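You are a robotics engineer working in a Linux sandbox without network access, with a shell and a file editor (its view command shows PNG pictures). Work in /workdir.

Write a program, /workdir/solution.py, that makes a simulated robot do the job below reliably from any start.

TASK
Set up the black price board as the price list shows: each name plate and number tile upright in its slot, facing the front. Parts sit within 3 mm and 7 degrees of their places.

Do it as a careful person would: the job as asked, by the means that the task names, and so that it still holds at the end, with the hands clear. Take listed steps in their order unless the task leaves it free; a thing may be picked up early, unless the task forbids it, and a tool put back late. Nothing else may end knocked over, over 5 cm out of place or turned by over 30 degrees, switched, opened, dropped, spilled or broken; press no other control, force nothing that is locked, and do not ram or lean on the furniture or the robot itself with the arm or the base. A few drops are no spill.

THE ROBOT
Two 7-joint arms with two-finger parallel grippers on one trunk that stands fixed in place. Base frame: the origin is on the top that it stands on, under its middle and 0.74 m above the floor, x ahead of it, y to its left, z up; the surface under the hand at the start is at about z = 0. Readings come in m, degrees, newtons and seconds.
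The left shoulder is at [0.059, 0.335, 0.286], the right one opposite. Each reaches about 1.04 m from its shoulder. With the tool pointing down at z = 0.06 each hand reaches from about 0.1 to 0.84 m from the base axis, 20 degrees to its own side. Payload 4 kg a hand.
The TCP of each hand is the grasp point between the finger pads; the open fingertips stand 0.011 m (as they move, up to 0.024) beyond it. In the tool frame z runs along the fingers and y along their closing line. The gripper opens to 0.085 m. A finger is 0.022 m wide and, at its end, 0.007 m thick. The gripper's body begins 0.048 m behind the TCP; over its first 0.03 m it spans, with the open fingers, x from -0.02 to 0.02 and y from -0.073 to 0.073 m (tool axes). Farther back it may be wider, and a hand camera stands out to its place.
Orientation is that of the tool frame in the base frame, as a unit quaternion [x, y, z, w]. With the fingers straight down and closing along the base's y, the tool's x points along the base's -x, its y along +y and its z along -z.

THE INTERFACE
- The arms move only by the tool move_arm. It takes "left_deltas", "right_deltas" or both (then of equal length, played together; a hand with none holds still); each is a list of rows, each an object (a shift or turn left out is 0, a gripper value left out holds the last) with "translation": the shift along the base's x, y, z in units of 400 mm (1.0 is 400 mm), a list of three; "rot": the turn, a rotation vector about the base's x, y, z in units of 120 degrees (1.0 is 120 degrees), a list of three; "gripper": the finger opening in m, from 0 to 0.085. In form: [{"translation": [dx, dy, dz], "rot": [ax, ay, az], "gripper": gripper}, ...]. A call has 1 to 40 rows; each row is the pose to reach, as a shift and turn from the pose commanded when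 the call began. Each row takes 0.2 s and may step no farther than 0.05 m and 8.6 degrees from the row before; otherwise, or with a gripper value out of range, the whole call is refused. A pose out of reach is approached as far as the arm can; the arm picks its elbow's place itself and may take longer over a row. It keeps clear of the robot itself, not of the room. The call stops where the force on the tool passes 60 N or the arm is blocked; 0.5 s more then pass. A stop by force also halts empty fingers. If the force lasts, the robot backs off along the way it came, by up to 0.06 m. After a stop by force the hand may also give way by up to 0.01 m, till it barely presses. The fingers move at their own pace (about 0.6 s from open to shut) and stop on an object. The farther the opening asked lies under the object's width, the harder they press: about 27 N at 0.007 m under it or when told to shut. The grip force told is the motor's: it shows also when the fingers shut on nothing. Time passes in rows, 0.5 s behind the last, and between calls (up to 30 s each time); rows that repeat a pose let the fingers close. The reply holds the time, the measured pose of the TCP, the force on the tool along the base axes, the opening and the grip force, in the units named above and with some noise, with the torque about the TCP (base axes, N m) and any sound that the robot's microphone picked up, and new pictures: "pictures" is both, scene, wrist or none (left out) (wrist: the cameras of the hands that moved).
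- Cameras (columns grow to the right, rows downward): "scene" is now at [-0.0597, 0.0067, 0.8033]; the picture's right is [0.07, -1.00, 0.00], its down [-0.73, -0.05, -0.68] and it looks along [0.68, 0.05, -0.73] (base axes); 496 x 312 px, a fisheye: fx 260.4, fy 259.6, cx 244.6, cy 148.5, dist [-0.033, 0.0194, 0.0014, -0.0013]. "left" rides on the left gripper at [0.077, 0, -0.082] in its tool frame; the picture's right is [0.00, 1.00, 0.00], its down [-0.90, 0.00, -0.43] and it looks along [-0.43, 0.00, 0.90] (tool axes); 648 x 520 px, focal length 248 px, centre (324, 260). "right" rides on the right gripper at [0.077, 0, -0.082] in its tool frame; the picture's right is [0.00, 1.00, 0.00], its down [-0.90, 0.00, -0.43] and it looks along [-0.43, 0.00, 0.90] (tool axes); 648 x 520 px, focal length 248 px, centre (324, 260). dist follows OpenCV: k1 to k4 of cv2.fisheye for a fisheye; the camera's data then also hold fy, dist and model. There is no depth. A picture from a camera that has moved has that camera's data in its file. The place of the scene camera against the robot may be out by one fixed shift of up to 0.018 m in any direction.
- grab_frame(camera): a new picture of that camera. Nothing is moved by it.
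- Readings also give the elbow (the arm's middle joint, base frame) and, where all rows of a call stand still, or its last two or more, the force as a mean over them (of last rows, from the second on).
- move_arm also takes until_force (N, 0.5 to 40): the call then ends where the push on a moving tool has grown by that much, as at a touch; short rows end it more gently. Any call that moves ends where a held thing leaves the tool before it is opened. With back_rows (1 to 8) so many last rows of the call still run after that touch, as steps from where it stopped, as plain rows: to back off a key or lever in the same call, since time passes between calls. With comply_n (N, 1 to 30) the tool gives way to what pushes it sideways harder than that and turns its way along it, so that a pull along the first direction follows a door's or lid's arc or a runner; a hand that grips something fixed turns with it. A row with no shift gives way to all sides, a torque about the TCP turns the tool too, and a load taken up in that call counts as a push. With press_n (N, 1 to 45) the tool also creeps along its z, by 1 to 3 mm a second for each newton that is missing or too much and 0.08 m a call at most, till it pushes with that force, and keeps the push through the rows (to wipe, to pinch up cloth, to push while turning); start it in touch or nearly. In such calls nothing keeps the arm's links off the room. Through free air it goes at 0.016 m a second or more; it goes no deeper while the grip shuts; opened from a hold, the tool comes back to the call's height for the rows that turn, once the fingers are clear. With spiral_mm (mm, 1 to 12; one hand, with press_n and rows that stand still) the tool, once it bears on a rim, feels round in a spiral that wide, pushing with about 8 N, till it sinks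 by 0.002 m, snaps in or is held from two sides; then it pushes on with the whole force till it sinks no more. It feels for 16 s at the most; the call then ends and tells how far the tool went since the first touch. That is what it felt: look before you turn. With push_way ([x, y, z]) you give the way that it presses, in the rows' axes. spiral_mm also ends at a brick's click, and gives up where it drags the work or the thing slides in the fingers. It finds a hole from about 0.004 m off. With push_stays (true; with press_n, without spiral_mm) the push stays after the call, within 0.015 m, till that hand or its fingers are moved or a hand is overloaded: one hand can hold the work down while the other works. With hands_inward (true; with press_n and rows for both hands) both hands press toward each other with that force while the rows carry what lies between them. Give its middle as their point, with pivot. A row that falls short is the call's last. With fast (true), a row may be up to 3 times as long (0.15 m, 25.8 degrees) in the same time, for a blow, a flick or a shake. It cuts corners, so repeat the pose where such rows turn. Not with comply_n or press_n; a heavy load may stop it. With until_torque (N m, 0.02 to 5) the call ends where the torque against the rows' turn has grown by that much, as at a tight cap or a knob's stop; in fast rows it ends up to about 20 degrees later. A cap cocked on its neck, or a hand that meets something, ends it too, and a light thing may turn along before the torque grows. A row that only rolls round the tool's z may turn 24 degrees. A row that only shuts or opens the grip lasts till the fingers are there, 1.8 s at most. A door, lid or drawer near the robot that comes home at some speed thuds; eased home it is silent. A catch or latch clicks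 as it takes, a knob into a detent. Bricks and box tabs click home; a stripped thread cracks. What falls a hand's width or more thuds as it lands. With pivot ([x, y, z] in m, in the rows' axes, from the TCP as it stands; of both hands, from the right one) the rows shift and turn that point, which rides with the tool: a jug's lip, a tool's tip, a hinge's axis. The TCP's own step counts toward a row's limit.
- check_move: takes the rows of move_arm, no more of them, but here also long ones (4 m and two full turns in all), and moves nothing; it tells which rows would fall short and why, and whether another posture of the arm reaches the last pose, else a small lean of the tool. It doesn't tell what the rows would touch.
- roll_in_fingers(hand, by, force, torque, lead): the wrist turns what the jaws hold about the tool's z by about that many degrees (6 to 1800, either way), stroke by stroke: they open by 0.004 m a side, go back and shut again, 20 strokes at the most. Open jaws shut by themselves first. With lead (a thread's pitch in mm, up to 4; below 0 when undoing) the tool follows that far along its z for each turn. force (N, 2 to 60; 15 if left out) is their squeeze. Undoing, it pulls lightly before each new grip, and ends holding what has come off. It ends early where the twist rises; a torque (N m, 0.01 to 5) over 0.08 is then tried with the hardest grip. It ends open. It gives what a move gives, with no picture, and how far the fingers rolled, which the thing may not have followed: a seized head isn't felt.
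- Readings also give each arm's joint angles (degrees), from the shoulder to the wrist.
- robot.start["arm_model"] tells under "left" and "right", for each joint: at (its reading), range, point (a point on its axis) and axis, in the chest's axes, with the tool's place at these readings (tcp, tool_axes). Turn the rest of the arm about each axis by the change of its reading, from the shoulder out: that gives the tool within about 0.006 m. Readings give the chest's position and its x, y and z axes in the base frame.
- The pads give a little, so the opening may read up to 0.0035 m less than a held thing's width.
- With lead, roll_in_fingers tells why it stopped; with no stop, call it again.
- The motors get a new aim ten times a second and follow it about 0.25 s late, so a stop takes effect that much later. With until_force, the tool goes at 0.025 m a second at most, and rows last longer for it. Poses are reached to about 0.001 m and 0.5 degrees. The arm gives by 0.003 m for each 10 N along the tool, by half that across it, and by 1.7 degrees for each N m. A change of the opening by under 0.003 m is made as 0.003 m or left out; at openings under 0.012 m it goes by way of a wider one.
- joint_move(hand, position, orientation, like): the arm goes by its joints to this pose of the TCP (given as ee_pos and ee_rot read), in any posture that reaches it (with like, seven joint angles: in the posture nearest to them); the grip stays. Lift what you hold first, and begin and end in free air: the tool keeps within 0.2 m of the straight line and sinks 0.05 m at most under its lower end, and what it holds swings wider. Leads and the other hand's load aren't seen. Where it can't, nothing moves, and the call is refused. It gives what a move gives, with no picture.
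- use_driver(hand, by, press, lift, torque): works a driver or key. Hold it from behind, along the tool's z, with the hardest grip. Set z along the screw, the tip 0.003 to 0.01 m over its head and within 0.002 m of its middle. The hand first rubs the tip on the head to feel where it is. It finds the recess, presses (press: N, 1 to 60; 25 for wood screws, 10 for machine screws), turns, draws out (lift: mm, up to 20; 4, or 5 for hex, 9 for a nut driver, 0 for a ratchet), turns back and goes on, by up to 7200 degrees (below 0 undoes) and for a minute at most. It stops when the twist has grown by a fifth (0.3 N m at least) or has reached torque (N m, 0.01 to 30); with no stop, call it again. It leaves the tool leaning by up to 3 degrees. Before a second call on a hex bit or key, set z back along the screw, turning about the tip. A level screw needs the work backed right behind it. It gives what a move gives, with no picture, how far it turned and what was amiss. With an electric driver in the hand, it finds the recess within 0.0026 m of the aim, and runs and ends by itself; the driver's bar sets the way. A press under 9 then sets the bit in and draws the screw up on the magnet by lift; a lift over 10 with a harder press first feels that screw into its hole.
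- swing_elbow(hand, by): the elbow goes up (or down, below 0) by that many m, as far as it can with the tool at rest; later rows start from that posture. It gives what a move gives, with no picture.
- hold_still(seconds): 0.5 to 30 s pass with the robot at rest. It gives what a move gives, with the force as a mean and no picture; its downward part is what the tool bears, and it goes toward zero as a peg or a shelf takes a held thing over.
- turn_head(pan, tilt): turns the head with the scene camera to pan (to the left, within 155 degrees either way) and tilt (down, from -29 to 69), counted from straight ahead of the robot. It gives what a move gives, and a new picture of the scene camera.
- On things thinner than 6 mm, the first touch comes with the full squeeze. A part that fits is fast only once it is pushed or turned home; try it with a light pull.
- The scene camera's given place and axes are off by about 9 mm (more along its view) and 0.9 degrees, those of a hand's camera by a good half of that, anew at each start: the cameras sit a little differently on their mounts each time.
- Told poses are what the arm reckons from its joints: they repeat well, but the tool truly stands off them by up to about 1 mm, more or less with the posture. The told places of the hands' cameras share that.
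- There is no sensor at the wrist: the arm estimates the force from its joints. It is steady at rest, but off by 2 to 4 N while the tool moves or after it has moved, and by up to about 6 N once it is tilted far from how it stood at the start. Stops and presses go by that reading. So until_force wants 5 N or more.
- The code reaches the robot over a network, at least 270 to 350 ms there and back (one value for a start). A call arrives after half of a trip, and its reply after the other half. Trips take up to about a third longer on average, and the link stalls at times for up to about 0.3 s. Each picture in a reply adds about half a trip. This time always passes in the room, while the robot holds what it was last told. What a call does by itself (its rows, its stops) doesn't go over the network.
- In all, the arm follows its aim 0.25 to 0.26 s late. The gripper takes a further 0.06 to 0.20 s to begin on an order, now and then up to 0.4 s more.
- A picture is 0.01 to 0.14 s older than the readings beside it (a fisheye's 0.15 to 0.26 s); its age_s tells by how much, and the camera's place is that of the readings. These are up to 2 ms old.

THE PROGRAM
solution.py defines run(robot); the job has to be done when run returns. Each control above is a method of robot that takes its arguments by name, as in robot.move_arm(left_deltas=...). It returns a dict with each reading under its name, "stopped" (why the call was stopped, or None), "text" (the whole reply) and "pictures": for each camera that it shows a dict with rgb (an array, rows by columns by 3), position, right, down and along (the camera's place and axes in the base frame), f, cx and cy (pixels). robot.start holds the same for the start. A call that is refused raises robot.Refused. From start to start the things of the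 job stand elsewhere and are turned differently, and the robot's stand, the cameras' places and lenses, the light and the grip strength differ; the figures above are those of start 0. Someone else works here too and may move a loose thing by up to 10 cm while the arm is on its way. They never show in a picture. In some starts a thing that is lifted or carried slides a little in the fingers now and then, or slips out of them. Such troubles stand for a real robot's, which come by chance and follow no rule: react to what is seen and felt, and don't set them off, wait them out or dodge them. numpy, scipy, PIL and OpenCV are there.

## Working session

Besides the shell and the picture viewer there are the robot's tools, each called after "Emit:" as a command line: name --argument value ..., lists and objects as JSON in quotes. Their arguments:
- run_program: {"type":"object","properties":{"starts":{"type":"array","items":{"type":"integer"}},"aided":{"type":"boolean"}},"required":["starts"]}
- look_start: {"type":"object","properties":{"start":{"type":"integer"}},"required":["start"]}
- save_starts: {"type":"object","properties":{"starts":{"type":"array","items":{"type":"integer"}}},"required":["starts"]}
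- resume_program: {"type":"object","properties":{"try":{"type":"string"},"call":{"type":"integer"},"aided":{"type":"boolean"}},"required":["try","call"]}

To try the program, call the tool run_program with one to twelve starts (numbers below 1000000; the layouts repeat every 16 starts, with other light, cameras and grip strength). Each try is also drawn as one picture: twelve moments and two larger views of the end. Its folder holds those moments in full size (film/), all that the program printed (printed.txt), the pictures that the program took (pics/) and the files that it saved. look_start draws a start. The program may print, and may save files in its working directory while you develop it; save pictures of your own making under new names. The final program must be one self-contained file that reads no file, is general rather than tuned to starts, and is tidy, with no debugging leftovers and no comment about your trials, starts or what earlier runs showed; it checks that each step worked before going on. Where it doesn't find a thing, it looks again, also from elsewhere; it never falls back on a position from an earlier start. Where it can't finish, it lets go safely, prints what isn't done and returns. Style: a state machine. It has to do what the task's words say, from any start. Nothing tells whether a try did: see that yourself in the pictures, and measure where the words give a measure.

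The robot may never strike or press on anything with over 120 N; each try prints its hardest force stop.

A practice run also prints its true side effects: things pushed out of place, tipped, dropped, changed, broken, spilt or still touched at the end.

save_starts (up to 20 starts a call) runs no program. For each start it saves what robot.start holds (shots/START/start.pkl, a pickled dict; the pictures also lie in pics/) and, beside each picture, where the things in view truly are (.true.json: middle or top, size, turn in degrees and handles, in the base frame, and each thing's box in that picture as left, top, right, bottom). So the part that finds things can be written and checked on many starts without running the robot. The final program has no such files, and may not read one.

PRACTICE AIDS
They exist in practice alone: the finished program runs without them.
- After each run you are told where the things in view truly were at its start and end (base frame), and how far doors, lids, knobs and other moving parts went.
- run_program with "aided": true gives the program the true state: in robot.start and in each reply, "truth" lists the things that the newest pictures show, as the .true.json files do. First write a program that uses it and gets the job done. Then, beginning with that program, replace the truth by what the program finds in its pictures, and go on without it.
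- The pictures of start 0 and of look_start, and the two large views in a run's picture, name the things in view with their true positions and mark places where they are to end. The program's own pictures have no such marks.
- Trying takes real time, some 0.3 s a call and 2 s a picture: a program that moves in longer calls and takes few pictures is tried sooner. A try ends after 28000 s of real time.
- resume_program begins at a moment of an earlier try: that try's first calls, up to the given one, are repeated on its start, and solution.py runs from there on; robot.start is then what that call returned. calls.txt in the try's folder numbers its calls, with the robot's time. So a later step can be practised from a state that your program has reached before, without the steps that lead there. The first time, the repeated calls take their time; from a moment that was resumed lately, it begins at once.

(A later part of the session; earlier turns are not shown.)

```bash
cd /workdir/dev; sed -n 316,335p p1_vision.py; cat p1b_stray.py p2_arm.py p2b_grips.py
```

```text
    bend = np.minimum((before - 2 * middle + after)[best], -1e-6)
    found = across[best[1]] + (0.125 * (before - after)[best] / bend).clip(-0.2, 0.2)
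    return pixels + normals * found[:, None], normals, peak[best]


@dataclass
class Fit:
    pose: np.ndarray
    marks: np.ndarray
    matched: np.ndarray

    @property
    def share(self):
        return self.matched.sum() / (len(self.marks) + 3)

    @property
    def quality(self):
        """Share of matched marks, among the lengthwise or the crosswise ones, whichever is less."""
        cross = crosswise(self.marks)
        return min(self.matched[some].sum() / (some.sum() + 3) for some in (cross, ~cross))


# ---------------------------------------------------------------- a part that has fallen

def part_signs(view, known, colour):
    """A map, from 0 to 1, of where a picture shows a plate of this hue, or else a tile; known solids left out."""
    rgb = cv2.GaussianBlur(view.rgb, (0, 0), 0.8) / view.table_colour()
    if colour is None:
        light = rgb.max(2)
        around = cv2.morphologyEx(light, cv2.MORPH_OPEN, np.ones((65, 65)))
        pale = ramp(-np.ptp(rgb, axis=2) / (light + 0.15), -0.24, -0.14)
        signs = pale * ramp(light, 1.03, 1.18) * ramp(light / (around + 0.01), 1.15, 1.3)
    else:
        signs = view.materials()["vivid"] * ramp(unit(rgb - rgb.mean(2, keepdims=True)) @ colour, 0.92, 0.96)
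    explained = cv2.dilate(np.uint8(view.depth_of(known) < view.depth + 0.003), np.ones((5, 5)))
    signs = cv2.morphologyEx(signs * view.free * (1 - explained), cv2.MORPH_OPEN, np.ones((3, 3)))
    signs = cv2.morphologyEx(signs, cv2.MORPH_CLOSE, np.ones((13, 13)))
    return cv2.GaussianBlur(np.where(explained, 0.4, signs), (0, 0), 1.2)


def likely_spots(views, middle, reach):
    """Places within reach of a point at which two or more pictures show signs of the part, the best first."""
    axes = (*(np.arange(at - reach, at + reach, 0.005) for at in middle[:2]), np.arange(0.006, 0.17, 0.005))
    points = np.stack(np.meshgrid(*axes, indexing="ij"), -1)
    votes = sum(view.shows(np.eye(4), points) * (2 * view.nearest(view.signs, view.project(np.eye(4), points)) - 1)
                for view in views)
    mass, spots = gaussian_filter(ramp(votes, 1, 2.5), (2, 2, 1.5)), []
    mass *= ramp(-norm(points[..., :2] - middle[:2], axis=-1), -reach, 0)
    while mass.max() > 0.002 and len(spots) < 3:
        spots.append(points[np.unravel_index(mass.argmax(), mass.shape)])
        mass[norm(points[..., :2] - spots[-1][:2], axis=-1) < 0.06] = 0
    return spots


@lru_cache
def part_faces(width):
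    """Points on the faces of a part, and for each its outward normal times the area that it stands for."""
    size, counts, points, normals = part_size(width), (7 if width == PLATE else 4, 2, 5), [], []
    for axis, sign in itertools.product(np.eye(3), (-1, 1)):
        face = size * grid(*([sign / 2] if flat else (np.arange(count) + 0.5) / count - 0.5
                             for flat, count in zip(axis, counts)))
        points += list(face)
        normals += len(face) * [sign * axis * size.prod() / (size @ axis) / len(face)]
    return np.array(points), np.array(normals)


def coverage(views, poses, width):
    """The pixels with signs that a part covers at these poses, less those without; a tile's sides may be dull."""
    points, normals = part_faces(width)
    places, outward = apply(poses, points), normals @ np.swapaxes(poses[:, :3, :3], 1, 2)
    lit = 1 if width == PLATE else ramp(unit(outward)[..., 2], 0.1, 0.7)
    total = -1e5 * np.maximum(-places[..., 2].min(1), 0)
    for view in views:
        rays = view.camera[:3, 3] - places
        area = np.maximum((rays * outward).sum(2), 0) / norm(rays, axis=2) ** 3 * view.f ** 2
        seen = view.nearest(view.signs, view.project(poses, points))
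        total += (area * view.shows(poses, points) * ((0.3 + lit) * seen - 0.05 - 0.5 * lit)).sum(1)
    return total


def refit_part(views, width, pose):
    return fit(views, part_model(width), pose, (0.005, 0.005, 0.005, 8, 8, 8), reaches=(6, 4, 3, 2, 1.5))


def find_part(views, width, spot):
    """The best fit of a part that stands, lies or leans near this spot; any face may be its front."""
    random, fits = np.random.default_rng(0), []
    for rest, sway in (((0, 0, 0), 0), ((0, 90, 0), 0), ((90, 0, 0), 0),
                       ((30, 0, 0), 1), ((70, 0, 0), 1), ((69, 69, 69), 1)):
        poses = frame(spot, grid([0], [0], range(0, 360, 12))) @ frame(turn=rest)
        for shrink in 0.78 ** np.arange(13):
            poses = poses[random.integers(len(poses), size=500)]
            places, turns = poses[:, :3, 3], random.normal(0, min(10, 30 * shrink), (500, 3)) * (sway, sway, 1)
            poses = frame(random.normal(places, 0.018 * shrink), turns) @ frame(-places) @ poses
            poses = poses[np.argsort(-coverage(views, poses, width))[:25]]
        fits.append(refit_part(views, width, poses[0]))
    return max(fits, key=lambda found: found.matched.sum() * found.share)


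def printed_way(view, pose, width):
    """A part's pose, turned so that the face in view is its upright front; None if that face is plain.

    The print stands above the middle, so it leaves a wider border at the foot."""
    if apply(inv(pose), view.camera[:3, 3])[1] > 0:
        pose = pose @ frame(turn=(0, 0, 180))
    points = grid(np.linspace(-0.36, 0.36, 30) * width, [-THICK / 2], np.linspace(-0.021, 0.021, 29))
    shown = view.shows(pose, points)
    if shown.mean() < 0.3:
        return None
    shade = np.log(view.colours(view.project(pose, points)).min(1) + 10)
    ground = np.percentile(shade[shown], 30 if width == PLATE else 70)
    ink = (shown & (np.abs(shade - ground) > 0.6)).reshape(30, 29)
    if ink.sum() < 0.06 * shown.sum():
        return None
    rows = np.minimum(ink.sum(0), 4) - 2 * shown.reshape(30, 29).mean(0)
    upright = rows[-8:].sum() - rows[:8].sum()
    return None if abs(upright) < 4 else pose @ frame(turn=(0, 180 * (upright < 0), 0))


# ---------------------------------------------------------------- arms

OPEN = 0.024
PASS, CARRY = 0.19, 0.23  # heights of the TCP at which an empty and a loaded hand clear the stands


def at_least(pose, height):
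    return raised(pose, max(0, height - pose[2, 3]))


def backed(tool, distance):
    return tool @ frame((0, 0, -distance))


def course(start, goal, pace):
    """Tool poses, a row apart, on the straight way from start to goal."""
    count = 1 + int(np.max(gap(start, goal) / (pace, 6)))
    return start @ offset(np.linspace(0, shift_and_turn(inv(start) @ goal), count + 1)[1:])


def fingertip(opening):
    """How far the fingertips stand beyond the TCP."""
    return np.sqrt(0.057 ** 2 - (opening / 2 - 0.0055) ** 2) - 0.033


@lru_cache
def hand_boxes(opening):
    """Fingers, body, wrist and camera as (low corner, high corner) in the tool frame."""
    tip, half = fingertip(opening), opening / 2
    body = min(half + 0.05, 0.073)
    boxes = [((-0.02, -body, -0.078), (0.02, body, -0.045)), ((-0.045, -0.055, -0.3), (0.045, 0.055, -0.078)),
             ((0.04, -0.025, -0.13), (0.1, 0.025, -0.075))]
    for wide, thick, start, end in ((0.011, 0.007, 0, 0.02), (0.013, 0.017, 0.02, 0.033), (0.018, 0.032, 0.033, 0.07)):
        boxes += [((-wide, y, tip - end), (wide, y + thick, tip - start)) for y in (half, -half - thick)]
    return np.array(boxes)


@lru_cache
def hand_points(opening, pitch):
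    return np.vstack([box_points(low, high, pitch) for low, high in hand_boxes(opening)])


class Arm:
    UPPER_ARM, FOREARM, HAND = 0.4208, 0.3143, 0.3095
    MAST = (-0.07, 0)

    def __init__(self, robot, side, reading):
        self.robot, self.side, self.reading = robot, side, reading
        self.sign = 1 if side == "left" else -1
        self.shoulder = np.add(robot.start["chest position"], robot.start["arm_model"][side]["point"][1])
        self.mount, self.calibrated = MOUNT, False
        self.view = View(robot.start["pictures"][side], self.pose, self.mount)
        self.verdicts = {}  # whether it reaches the poses that have been asked about
        self.scatter = np.zeros(3)  # how far the tool is thought to stand off its commanded place
        self.opening = OPEN  # what the fingers were last opened to
        self.span, self.load = 0, np.zeros((0, 3))  # the width of what they hold, and points on it in the tool frame

    @property
    def pose(self):
        turn = Rotation.from_quat(self.reading[f"{self.side}_ee_rot"]).as_rotvec(degrees=True)
        return frame(self.reading[f"{self.side}_ee_pos"], turn)

    @property
    def width(self):
        return self.reading[f"{self.side}_width"]

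    @property
    def holds(self):
        return self.span > 0 and abs(self.width - self.span) < 0.0045

    @property
    def outline(self):
        return np.vstack([hand_points(round(self.width, 2), 0.06), self.load])

    def posture(self, tool):
        """The joint angles for this pose of the tool, with the elbow up."""
        x, y, z = wrist = apply(tool, (0, 0, -self.HAND)) - self.shoulder
        upper, lower = self.UPPER_ARM, self.FOREARM
        elbow = np.arccos(np.clip((wrist @ wrist - upper ** 2 - lower ** 2) / (2 * upper * lower), -1, 1))
        lean = np.arctan2(np.hypot(x, y), z) - np.arctan2(lower * np.sin(elbow), upper + lower * np.cos(elbow))
        bearing = np.arctan2(y, x)
        hand = Rotation.from_euler("ZY", (bearing, lean + elbow)).as_matrix().T @ tool[:3, :3]
        twist, bend = np.arctan2(hand[1, 2], hand[0, 2]), np.arccos(np.clip(hand[2, 2], -1, 1))
        roll = np.arctan2(-hand[2, 1], hand[2, 0])
        if abs(twist) > np.radians(100):
            twist, bend, roll = twist + np.pi, -bend, roll + np.pi
        return wrap(np.degrees((-self.sign * bearing, lean, 0, elbow, self.sign * twist, bend, self.sign * roll)))

    def tool_poses(self, postures):
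        """The reverse of posture, for a stack of them."""
        bearing, lean, swivel, elbow, twist, bend, roll = np.array(postures).T[..., None]
        about_y, about_z = np.array([0, 1, 0]), np.array([0, 0, self.sign])
        return (frame(self.shoulder, -bearing * about_z) @ frame(turn=lean * about_y) @ frame(turn=swivel * about_z)
                @ frame((0, 0, self.UPPER_ARM), elbow * about_y) @ frame((0, 0, self.FOREARM), twist * about_z)
                @ frame(turn=bend * about_y) @ frame((0, 0, self.HAND), (roll + 180) * about_z))

    def strain(self, tool):
        """0 for an easy pose, about 1 for one at a limit of the arm or next to the robot's body."""
        bearing, _, _, elbow, twist, bend, roll = np.abs(self.posture(tool))
        hand = apply(tool, [(0, 0, 0), MOUNT[:3, 3], (0, 0, -self.HAND / 2), (0, 0, -self.HAND)])
        mast, *bases = (norm(hand[:, :2] - post, axis=1).min()
                        for post in (self.MAST, self.shoulder[:2], self.shoulder[:2] * (1, -1)))
        excess = ((elbow - 127) / 17, (57 - elbow) / 40, (bearing - 100) / 50, (twist - 90) / 80,
                  (bend - 85) / 30, (20 - bend) / 20, (roll - 115) / 55,
                  (0.18 - mast) / 0.05, (0.14 - min(bases)) / 0.04)
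        return np.sum(np.maximum(excess, 0) ** 2)

    def rows(self, poses):
        now = self.pose
        return [{"translation": ((pose[:3, 3] - now[:3, 3] + self.scatter) / 0.4).tolist(),
                 "rot": (shift_and_turn(pose @ inv(now))[3:] / 120).tolist()} for pose in poses]

    def reaches(self, tool):
        """Whether the arm gets to a pose in some posture that keeps clear of the robot."""
        key = tool.tobytes()
        if key not in self.verdicts:
            text = self.robot.check_move(**{f"{self.side}_deltas": self.rows([tool])})["text"]
            self.verdicts[key] = "fall short" not in text or "another posture" in text
        return self.verdicts[key]

    def routes(self, goal, solids):
        """Ways to a pose by the joints, straight or by one more pose: the best first, and only clear ones."""
        start, end = np.array(self.reading[f"{self.side}_joint angles"]), self.posture(goal)
        middle, chord = self.tool_poses([(start + end) / 2])[0], (self.pose + goal)[:3, 3] / 2
        vias = [raised(frame(inward * (chord - middle[:3, 3])) @ middle, up)
                for inward in (0, 0.5, 1) for up in (0, 0.05, 0.1, 0.17)]
        ends = apply(np.array([self.pose, goal]), self.outline)
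        margins = [min(0.015, *clearance(ends, [solid])) - 0.008 for solid in solids]
        choices = []
        for route in [[goal]] + [[via, goal] for via in vias]:
            postures = [start, *map(self.posture, route)]
            path = self.tool_poses(np.linspace(postures[:-1], postures[1:], 12 // len(route), axis=1).reshape(-1, 7))
            path[:, :3, 3] += np.linspace(self.pose[:3, 3] - path[0, :3, 3], 0, len(path))
            swept = apply(path, self.outline)
            if all(clearance(swept, [solid]).min() > margin for solid, margin in zip(solids, margins)):
                detour = norm(path[len(path) // 2 - 1:len(path) // 2 + 1, :3, 3].mean(0) - chord)
                choices.append((max(map(self.strain, path)) + 2 * detour + 0.15 * len(route), route))
        return [route for _, route in sorted(choices, key=lambda choice: choice[0])]

    def note(self, reading):
        """Keep the reading that a move has given, and see that the load is still there."""
        self.reading.update(reading)
        self.scatter = np.zeros(3)
        if self.span and not self.holds:
            raise Trouble("the part has slipped out of the fingers")

    def move(self, rows, **options):
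        self.note(self.robot.move_arm(**{f"{self.side}_deltas": rows}, **options))

    def swing(self, goal, solids):
        """Go to a pose by the joints, which keeps the elbow up."""
        for route in self.routes(goal, solids)[:5]:
            try:
                for pose in route:
                    self.note(self.robot.joint_move(
                        hand=self.side, position=pose[:3, 3].tolist(), like=self.posture(pose).tolist(),
                        orientation=Rotation.from_matrix(pose[:3, :3]).as_quat().tolist()))
                    if self.reading["stopped"]:
                        raise Trouble(f"the {self.side} hand was stopped on its way")
            except self.robot.Refused:
                continue
            self.expect(goal)
            return
        raise NoWay(f"the {self.side} hand finds no way to where it should go")

    def go_to(self, goal, pace=0.02, **options):
        """A short straight move. Tells whether it went without a stop."""
        self.move(self.rows(course(self.pose, goal, max(pace, gap(self.pose, goal)[0] / 38))), **options)
        miss = self.pose[:3, 3] - goal[:3, 3]
        self.scatter = 0.6 * miss * (norm(miss) < 0.002 and not self.reading["stopped"])
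        return not self.reading["stopped"]

    def expect(self, goal, within=(0.005, 2)):
        if np.any(gap(self.pose, goal) > within):
            raise Trouble(f"the {self.side} hand did not get where it should")

    def feel_to(self, goal, pace=0.005, force=8):
        """A straight move that ends at a touch. Tells whether it went without one."""
        return self.go_to(goal, pace, until_force=force)

    def feel_round(self):
        """Press down lightly and circle till what the hand holds sinks."""
        self.move(3 * [{}], press_n=9, spiral_mm=3, push_way=[0, 0, -1])

    def rise(self, height):
        if self.pose[2, 3] < height - 0.005:
            goal = at_least(self.pose, height)
            self.go_to(goal)
            self.expect(goal, (0.012, 4))

    def open(self, opening=OPEN):
        self.opening, self.span, self.load = opening, 0, np.zeros((0, 3))
        if abs(self.width - opening) > 0.002:
            self.move([{"gripper": opening}, {}, {}])
        if self.width < opening - 0.005:
            raise Trouble(f"the {self.side} hand does not open")

    def shut_on(self, span, load):
        self.move([{"gripper": 0}] + 4 * [{}])
        self.span, self.load = span, load
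        if not self.holds:
            raise Trouble("the fingers have not got the part")

    def withdraw(self, distance):
        """Let go and draw the fingers back."""
        self.open(self.opening)
        self.feel_to(backed(self.pose, distance), force=12)

    def look(self):
        self.reading.update(self.robot.grab_frame(camera=self.side))
        self.view = View(self.reading["pictures"][self.side], self.pose, self.mount)
        return self.view


# ---------------------------------------------------------------- grips
# A grip is the tool's pose in the frame of the part that it holds.

def top_grip(side, lean):
    """A grip by the faces from the top, with the camera to the left (0) or right (180), leaning toward it."""
    height = TALL / 2 - 0.01 + 0.014 * np.sin(np.radians(lean)) ** 2
    return frame((0, 0, height), (0, 0, side)) @ frame(turn=(0, -lean, 0)) @ frame((0, 0, 0.012)) @ DOWN


TOP_GRIPS = [top_grip(side, lean) for side in (0, 180) for lean in range(-24, 49, 8)]


def by_the_top(grip, width):
    """Whether a part can be set into a slot with this grip, under the eye of the hand's camera."""
    x, _, z = apply(grip, (0, 0, 0.012))
    upright = abs(grip[1, 1]) > 0.98 and grip[2, 2] < -0.64 and grip[2, 0] < 0.44
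    return upright and abs(x) < width / 2 - 0.015 and 0.014 < z < 0.035


def span_of(grip, width):
    return float(part_size(width)[np.abs(grip[:3, 1]).argmax()])


def squared(grip):
    """The grip once the shut fingers have lined the part up."""
    closing = grip[:3, 1]
    axis = np.round(closing)
    place = grip[:3, 3] * (1 - np.abs(axis))
    return frame(place, np.degrees(np.cross(closing, axis))) @ frame(-grip[:3, 3]) @ grip


@lru_cache
def all_grips(width):
    """Grips by the faces and by the edges as (cost, grip), the firmest first."""
    size, grips = part_size(width), []
    angles = np.add.outer((0, 90, 180, 270), (-36, -24, -12, 0, 12, 24, 36, 45)).ravel()
    for closing, angle in itertools.product(np.eye(3)[size < 0.07], angles):
        section = grid(*(np.arange(0.0005 - side / 2, side / 2, 0.001) if side else [0] for side in size * (1 - closing)))
        pointing = apply(frame(turn=angle * closing), np.roll(closing, 1))
        across = np.cross(closing, pointing)
        for aside in np.arange(-6, 7) * (0.008 if width == PLATE else 0.004):
            depths = section[np.abs(section @ across - aside) < 0.011] @ pointing
            for tip in depths.min(initial=1) + np.array([0.006, 0.009, 0.013, 0.017, 0.022]):
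                contact = np.sum(depths < tip)  # in square millimetres
                if contact < 75 or len(depths) == 0:
                    continue
                grip = frame(aside * across + (tip - fingertip(size @ closing)) * pointing)
                grip[:3, :3] = np.c_[across, closing, pointing]
                grips += [(60 / contact + 6 * abs(aside), grip @ frame(turn=(0, 0, side))) for side in (0, 180)]
    return sorted(grips, key=lambda choice: choice[0])


def closing_in(span, opening):
    """Points that a hand sweeps as it comes up to a part and shuts on it, in the tool frame."""
    wide, shut = hand_points(round(opening, 3), 0.008), hand_points(span, 0.008)
    return np.vstack([shut, wide, wide - (0, 0, 0.015), wide - (0, 0, 0.03)])


class Relief:
    """The heights of solids around a place, for telling fast what is above them all."""
    PITCH, REACH = 0.0015, 0.3

    def __init__(self, solids, middle):
        self.corner = middle[:2] - self.REACH
        steps = np.arange(0, 2 * self.REACH, self.PITCH)
        origins = np.stack(np.meshgrid(*np.add.outer(self.corner, steps), [1], indexing="ij"), -1)[:, :, 0]
        self.heights = cv2.dilate(1 - first_hit(origins, np.array([0, 0, -1.0]), solids), np.ones((3, 3)))

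    def headroom(self, points):
        rows, columns = ((points[:, :2] - self.corner) / self.PITCH + 0.5).astype(int).clip(0, len(self.heights) - 1).T
        return (points[:, 2] - self.heights[rows, columns]).min()
```

```bash
cd /workdir/dev; sed -n 1,380p p3_job.py
```

```text
# ---------------------------------------------------------------- the workplace

SURE = 0.65  # least quality of a fit that counts as having found a thing
LOOKOUTS = ((0.3, 0.33), (0.3, -0.33), (0.3, 0), (0.55, 0), (0.3, 0.52), (0.3, -0.52),
            (0.5, 0.3), (0.5, -0.3), (0.18, 0.18), (0.18, -0.18))
MEETING = (0.31, 0, 0.37)  # where one hand holds a part out to the other


def eye(place, toward, yaw):
    """The tool's pose with the camera at this place and the fingers pointing this way."""
    swing = np.cross((0, 0, -1), unit(toward))
    turned = frame(turn=unit(swing) * np.degrees(np.arcsin(norm(swing)))) @ frame(turn=(0, 0, yaw)) @ DOWN
    return frame(place) @ turned @ frame(-MOUNT[:3, 3])


def ring(radius, angles):
    return radius * np.c_[np.cos(np.radians(angles)), np.sin(np.radians(angles))]


def cheapest(choices):
    return sorted(choices, key=lambda choice: choice[0])


def aloft(arm, tool):
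    """A pose raised so far that the hand and its load clear the stands."""
    return raised(tool, max(0, PASS - 0.024 - apply(tool, arm.outline)[:, 2].min()))


def aiming_shift(arm, grip, slot):
    """How far off its seat a part is held for a look at its slot: just above, and a little before or behind it."""
    before, behind = ((0, y, DEPTH + 0.012) for y in (-0.016, 0.016))
    strains = [arm.strain(slot.pose @ frame(shift) @ grip) for shift in (before, behind)]
    return before if strains[0] < strains[1] + 0.1 else behind


def effort(arm, grip, slot):
    """What it costs to take a part out of a slot, or set it in, with this grip."""
    tool = slot.pose @ grip
    end_hidden = abs((grip @ MOUNT)[0, 3]) < slot.width / 2 + 0.01
    return max(arm.strain(tool), arm.strain(at_least(tool, CARRY))) + 2 * grip[0, 2] ** 2 + 0.5 * end_hidden


class Workplace:
    """The two arms and the things on the table: getting about among them and looking at them."""

    def __init__(self, robot):
        self.robot, reading = robot, dict(robot.start)
        self.arms = [Arm(robot, "left", reading), Arm(robot, "right", reading)]
        self.things = self.board, self.number_rack, self.plate_rack, self.price_list = new_things()
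        self.slots = self.board.slots + self.number_rack.slots + self.plate_rack.slots

    def other(self, arm):
        return self.arms[arm is self.arms[0]]

    def fixtures(self, margin=0.003):
        """The price list, the robot's posts and the parts that stand in slots."""
        posts = [(frame((*post, 0.15)), box((0.1, 0.1, 0.3))) for post in (Arm.MAST, *(a.shoulder[:2] for a in self.arms))]
        parts = [(slot.pose, box(part_size(slot.width))) for slot in self.slots if slot.filled]
        return [self.price_list.solid(margin), *posts, *parts]

    def solids(self, margin=0.003):
        return [slab(0), *self.fixtures(margin), *(stand.solid() for stand in self.things[:3])]

    def skyline(self):
        """What a travelling hand keeps above: the stands, wherever they are, and the price list."""
        return [slab(0.29)] if self.price_list.pose is None else [slab(0.15), self.price_list.solid(0.015)]

    def cramp(self, arm, tool):
        """What it costs to hold a hand at this pose in free air."""
        return arm.strain(tool) + 50 * max(0, 0.015 - clearance(apply(tool, arm.outline), self.skyline()))

    def travel(self, arm, goal):
        """Rise clear of the stands and go to a pose above them, keeping away from the other hand."""
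        other = self.other(arm)
        arm.rise(aloft(arm, arm.pose)[2, 3])
        hull = np.array([(other.outline.min(0) - 0.02, other.outline.max(0) + 0.02)])
        arm.swing(goal, [*self.skyline(), (other.pose, hull)])

    def park(self, arm):
        goal = frame((0.2, arm.sign * 0.64, 0.36), (0, 0, -arm.sign * 115)) @ DOWN
        if gap(arm.pose, goal)[0] > 0.02:
            self.travel(arm, goal)

    def gets_to(self, arm, goal):
        """Park the other hand and travel to a pose. Tells whether there was a way."""
        self.park(self.other(arm))
        try:
            self.travel(arm, goal)
        except NoWay:
            return False
        return True

    def in_reach(self, arm, *tools):
        """Whether an arm gets to these poses while the other is parked."""
        strained = [tool for tool in tools if arm.strain(tool) > 0.3]
        if strained:
            self.park(self.other(arm))
        return all(map(arm.reaches, strained))

    def suits(self, arm, grip, slot):
        """Whether a hand gets to a slot with this grip, and touches nothing but the part there."""
        hand = apply(grip, np.r_[hand_points(OPEN, 0.01), hand_points(THICK, 0.01)])
        hand = hand[np.any(np.abs(hand) > part_size(slot.width) / 2 + 0.002, axis=1)]
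        shifts = frame([(0, 0, 0), (0, 0, 0.013)] + [aiming_shift(arm, grip, slot)] * (not slot.filled))
        tool = slot.pose @ grip
        return (clearance(apply(slot.pose @ shifts, hand), [slot.stand.solid(), self.price_list.solid()]).min() > 0.001
                and self.in_reach(arm, tool, at_least(tool, CARRY)))

    def meet(self, holder, grip, poses):
        """Hold a part out and bring the other hand to one of these (cost, pose in the part's frame)."""
        def cost(arm, tool):
            return self.cramp(arm, tool) + 5 * max(0, 0.15 - arm.sign * backed(tool, Arm.HAND)[1, 3])

        other = self.other(holder)
        parts = frame(MEETING, Rotation.random(900, 0).as_rotvec(degrees=True))
        easy = cheapest((cost(holder, part @ grip), part) for part in parts)[:250]
        choices = cheapest((held + extra + cost(other, part @ pose), part, pose)
                           for held, part in easy for extra, pose in poses)
        for _, part, pose in choices[:5]:
            if self.gets_to(holder, part @ grip):
                with suppress(NoWay):
                    self.travel(other, holder.pose @ inv(grip) @ pose)
                    return pose
        raise Trouble("the hands cannot be brought together")

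    def look_at(self, middle, size, slant, distance, arms=None):
        """Look at a level rectangle from this far, the line of sight slanting by this (x, y) from the vertical.

        Returns the arm that took the picture, or None if none gets there with ease."""
        toward = unit(np.array([*slant, -1.0]))
        place = middle[:3, 3] - distance * toward
        points = grid(*np.outer(size, np.linspace(-0.5, 0.5, 4)), [0])
        choices = []
        for arm, yaw, share in itertools.product(arms or self.arms, range(0, 360, 15), (0, 0.5, 1)):
            tool, view = at_least(eye(place, toward * (share, share, 1), yaw), PASS), arm.view
            pixels = view.project(view.tool @ inv(tool) @ middle, points)
            cost = self.cramp(arm, tool) + 3 * (1 - view.nearest(view.free, pixels).mean())
            if cost < 1:
                choices.append((cost + gap(arm.pose, tool) @ (0.2, 0.0005), arm, tool))
        for _, arm, tool in cheapest(choices)[:4]:
            if self.gets_to(arm, tool):
                arm.look()
                return arm
        return None

    def sight(self, arm, thing):
        """Renew a thing's pose from the arm's last picture. Tells whether it shows there."""
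        model, fits = thing.model(), []
        if thing.pose is not None:
            fits.append(track(arm.view, model, thing.pose, arm.calibrated))
            if fits[0].quality > (0.5 if np.all(gap(fits[0].pose, thing.pose) < (0.003, 1)) else 0.8):
                thing.pose = fits[0].pose
                return True
        fits += filter(None, [search(arm.view, model, arm.calibrated)])
        best = max(fits, key=lambda found: found.quality, default=None)
        if best is None or best.quality < SURE:
            return False
        thing.pose = best.pose
        return True

    def locate(self, thing, arms=None):
        """Look for a thing from high up: where it was last seen, and then all over the table."""
        last = [] if thing.pose is None else [thing.pose[:2, 3]]
        for x, y in last + list(LOOKOUTS):
            arm = self.look_at(frame((x, y, 0.05)), (0.3, 0.3), (0.4 * (x > 0.45), 0), 0.45, arms)
            if arm is None:
                continue
            for other in self.things:
                if other.pose is None and other is not thing:
                    self.sight(arm, other)
            if self.sight(arm, thing):
                return
        raise Trouble(f"the {thing.name} is not to be seen")

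    def confirm(self, arm, stand):
        """Renew a stand's pose from the arm's last picture; if it isn't there, find it and fail the step."""
        if not self.sight(arm, stand):
            self.locate(stand, [arm] if arm.holds else None)
            raise Trouble(f"the {stand.name} was not where it had been")

    def front_views(self, thing, height, size, distance):
        """Pictures of a thing's front, each from elsewhere."""
        for ahead, aside in itertools.product((0.9, 0.6, 0.4), (0, 0.45, -0.45, 0.9, -0.9)):
            middle = raised(level(thing.pose), height)
            arm = self.look_at(middle, size, middle[:2, :2] @ (aside, ahead), distance)
            if arm and self.sight(arm, thing):
                yield arm.view
            elif arm:
                self.locate(thing)

    def seeking_views(self, spot, slants, distance, size, colour):
        """Pictures of a spot, with the signs of a fallen part marked in them."""
        for slant in slants:
            ray = np.array([*-slant, 1])
            hidden = first_hit(spot + 0.015 * ray, ray, self.solids()) < np.inf
            arm = None if hidden else self.look_at(frame(spot), (size, size), slant, distance)
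            if arm:
                arm.view.depth = arm.view.depth_of(self.solids())
                arm.view.signs = part_signs(arm.view, self.fixtures(), colour)
                yield arm.view


# ---------------------------------------------------------------- the job

@dataclass(eq=False)
class Transfer:
    """A part's way from its rack to the board."""
    source: Slot  # where it stands; None once it has been taken out
    goal: Slot
    target: Slot = None  # where it goes next: its goal, or a slot where it stops over for a new grip
    arm: Arm = None
    grip: np.ndarray = None
    pose: np.ndarray = None  # where it was last seen or felt, while it is lost
    checked: bool = False  # whether the other hand's camera has seen it in the fingers
    stops: int = 0  # how often it has stopped over
    failures: int = 0

    @property
    def width(self):
        return self.goal.width

    def tool_at(self, slot, shift=(0, 0, 0)):
        """The tool's pose with the part seated in this slot, or so far off its seat."""
        return slot.pose @ frame(shift) @ self.grip

    def seated(self):
        return self.arm.pose[2, 3] - self.tool_at(self.target)[2, 3] < DEPTH - 0.005


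class State(Enum):
    SURVEY = auto()
    CALIBRATE = auto()
    READ = auto()
    CHOOSE = auto()
    APPROACH = auto()
    PICK = auto()
    CARRY = auto()
    AIM = auto()
    INSERT = auto()
    RELEASE = auto()
    SEEK = auto()
    FETCH = auto()
    SHOW = auto()
    HAND_OVER = auto()
    GIVE_UP = auto()
    INSPECT = auto()
    FINISH = auto()
    DONE = auto()


class Job(Workplace):
    """Each state has a method of its name, which checks its step and returns the next state."""
    TRIES = 10  # failed steps after which a part is given up

    def __init__(self, robot):
        super().__init__(robot)
        self.wanted = {}
        self.queue = []
        self.transfer = None
        self.right = set()  # the board's slots that have been seen to be as the list shows
        self.failures = Counter()
        self.random = np.random.default_rng(0)

    def run(self):
        state = State.SURVEY
        while state is not State.DONE:
            try:
                state = getattr(self, state.name.lower())()
            except (Trouble, self.robot.Refused) as trouble:
                print(f"{state.name}: {trouble}")
                state = self.after_failure(state)
        undone = [slot.name for slot in self.board.slots if slot not in self.right]
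        print("Not done: " + ", ".join(undone) if undone else "The board is set up as the list shows.")

    def after_failure(self, state):
        self.failures[state] += 1
        again = self.failures[state] < 3
        if state in (State.SURVEY, State.CALIBRATE, State.READ, State.INSPECT):
            return state if again else State.FINISH
        if state in (State.GIVE_UP, State.FINISH):
            return state if again else State(state.value + 1)
        transfer = self.transfer
        transfer.failures += 1
        if transfer.arm and transfer.arm.span and not transfer.arm.holds:
            transfer.pose = transfer.arm.pose
        if transfer.failures > self.TRIES:
            return State.GIVE_UP
        if transfer.arm and transfer.arm.holds:
            in_order = state not in (State.FETCH, State.SHOW, State.HAND_OVER)
            return State.CARRY if in_order and transfer.failures % 2 else State.SHOW
        return State.CHOOSE if transfer.source else State.SEEK

    def varied(self, choices):
        """Choices by their cost, which chance blurs more with each failure, so that others get their turn."""
        return cheapest((cost + self.random.normal(0, 0.04 * self.transfer.failures), *rest) for cost, *rest in choices)

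    def take(self, arm, part):
        """Shut the fingers on the part at this pose."""
        transfer = self.transfer
        grip = squared(inv(part) @ arm.pose)
        arm.shut_on(span_of(grip, transfer.width), apply(inv(grip), box_points(*box(part_size(transfer.width))[0], 0.04)))
        transfer.arm, transfer.grip, transfer.checked = arm, grip, False

    # ---- getting ready

    def survey(self):
        for arm, thing in itertools.product(self.arms, self.things):
            if thing.pose is None:
                self.sight(arm, thing)
        for arm in self.arms:
            arm.open()
        for thing in reversed(self.things):
            if thing.pose is None:
                self.locate(thing)
        return State.CALIBRATE

    def board_sightings(self, arm):
        """Pictures of the board in several postures, each with the board's pose in it."""
        sightings = []
        for roll, along, lean in ((-100, 0.06, 0), (-50, -0.06, 18), (0, 0, 0), (50, 0.06, 18), (100, -0.06, 0)):
            middle = apply(self.board.pose, (along, 0, 0.05))
            outward = unit((middle - arm.shoulder) * (1, 1, 0))
            choices = []
            for tilt in np.radians((lean, lean + 15, -lean)):
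                toward = outward * np.sin(tilt) - (0, 0, np.cos(tilt))
                yaw = 180 + np.degrees(np.arctan2(outward[1], outward[0])) + roll
                tool = at_least(eye(middle - 0.26 * toward, toward, yaw), PASS)
                choices.append((self.cramp(arm, tool), tool))
            cost, tool = cheapest(choices)[0]
            if cost < 1 and self.gets_to(arm, tool):
                arm.look()
                if self.sight(arm, self.board):
                    sightings.append((arm.view, self.board.pose))
        return sightings

    def calibrate(self):
        """Find how each camera sits on its hand."""
        for arm in self.arms:
            if arm.calibrated:
                continue
            sightings = self.board_sightings(arm)
            if len(sightings) < 3:
                self.locate(self.board)
                raise Trouble(f"the {arm.side} camera has seen too little of the board")
            mount = camera_mount(sightings)
            places = [view.tool @ mount @ inv(view.camera) @ pose for view, pose in sightings]
            if any(np.any(gap(place, places[-1]) > (0.002, 0.8)) for place in places):
                raise Trouble(f"the {arm.side} camera's pictures of the board disagree")
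            arm.mount, arm.calibrated, self.board.pose = mount, True, places[-1]
        return State.READ

    def read(self):
        """Match what the list shows for each slot with a part in the racks."""
        view = next(self.front_views(self.price_list, 0.14, (0.4, 0.2), 0.36), None)
        if view is None:
            raise Trouble("the price list cannot be read")
        self.wanted = {slot: listed_look(view, self.price_list.pose, slot) for slot in self.board.slots}
        self.queue = sorted(self.match(self.plate_rack) + self.match(self.number_rack), key=self.urgency, reverse=True)
        return State.CHOOSE

    def match(self, rack):
        width = rack.slots[0].width
        goals = [slot for slot in self.board.slots if slot.width == width]
        wanted = np.array([self.wanted[slot] for slot in goals])
        likeness = np.zeros((len(goals), len(rack.slots)))
        for view in self.front_views(rack, 0.07, (rack.width, rack.rows * rack.run), 0.27):
            looks = np.array([part_look(view, slot.pose, width) for slot in rack.slots])
            likeness = np.maximum(likeness, wanted @ looks.T)
            rows, columns = linear_sum_assignment(likeness, maximize=True)
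            chosen, (second, best) = likeness[rows, columns], np.sort(likeness).T[-2:]
            if np.all((chosen > np.maximum(best - 0.06, 0.86)) | (chosen > np.maximum(second + 0.15, 0.75))):
                return [Transfer(rack.slots[column], goals[row]) for row, column in zip(rows, columns)]
        raise Trouble(f"the parts in the {rack.name} cannot be matched with the list")

    # ---- from slot to slot

    def urgency(self, transfer):
        """A slot that is hard to get at comes first, while there is still room around it."""
```

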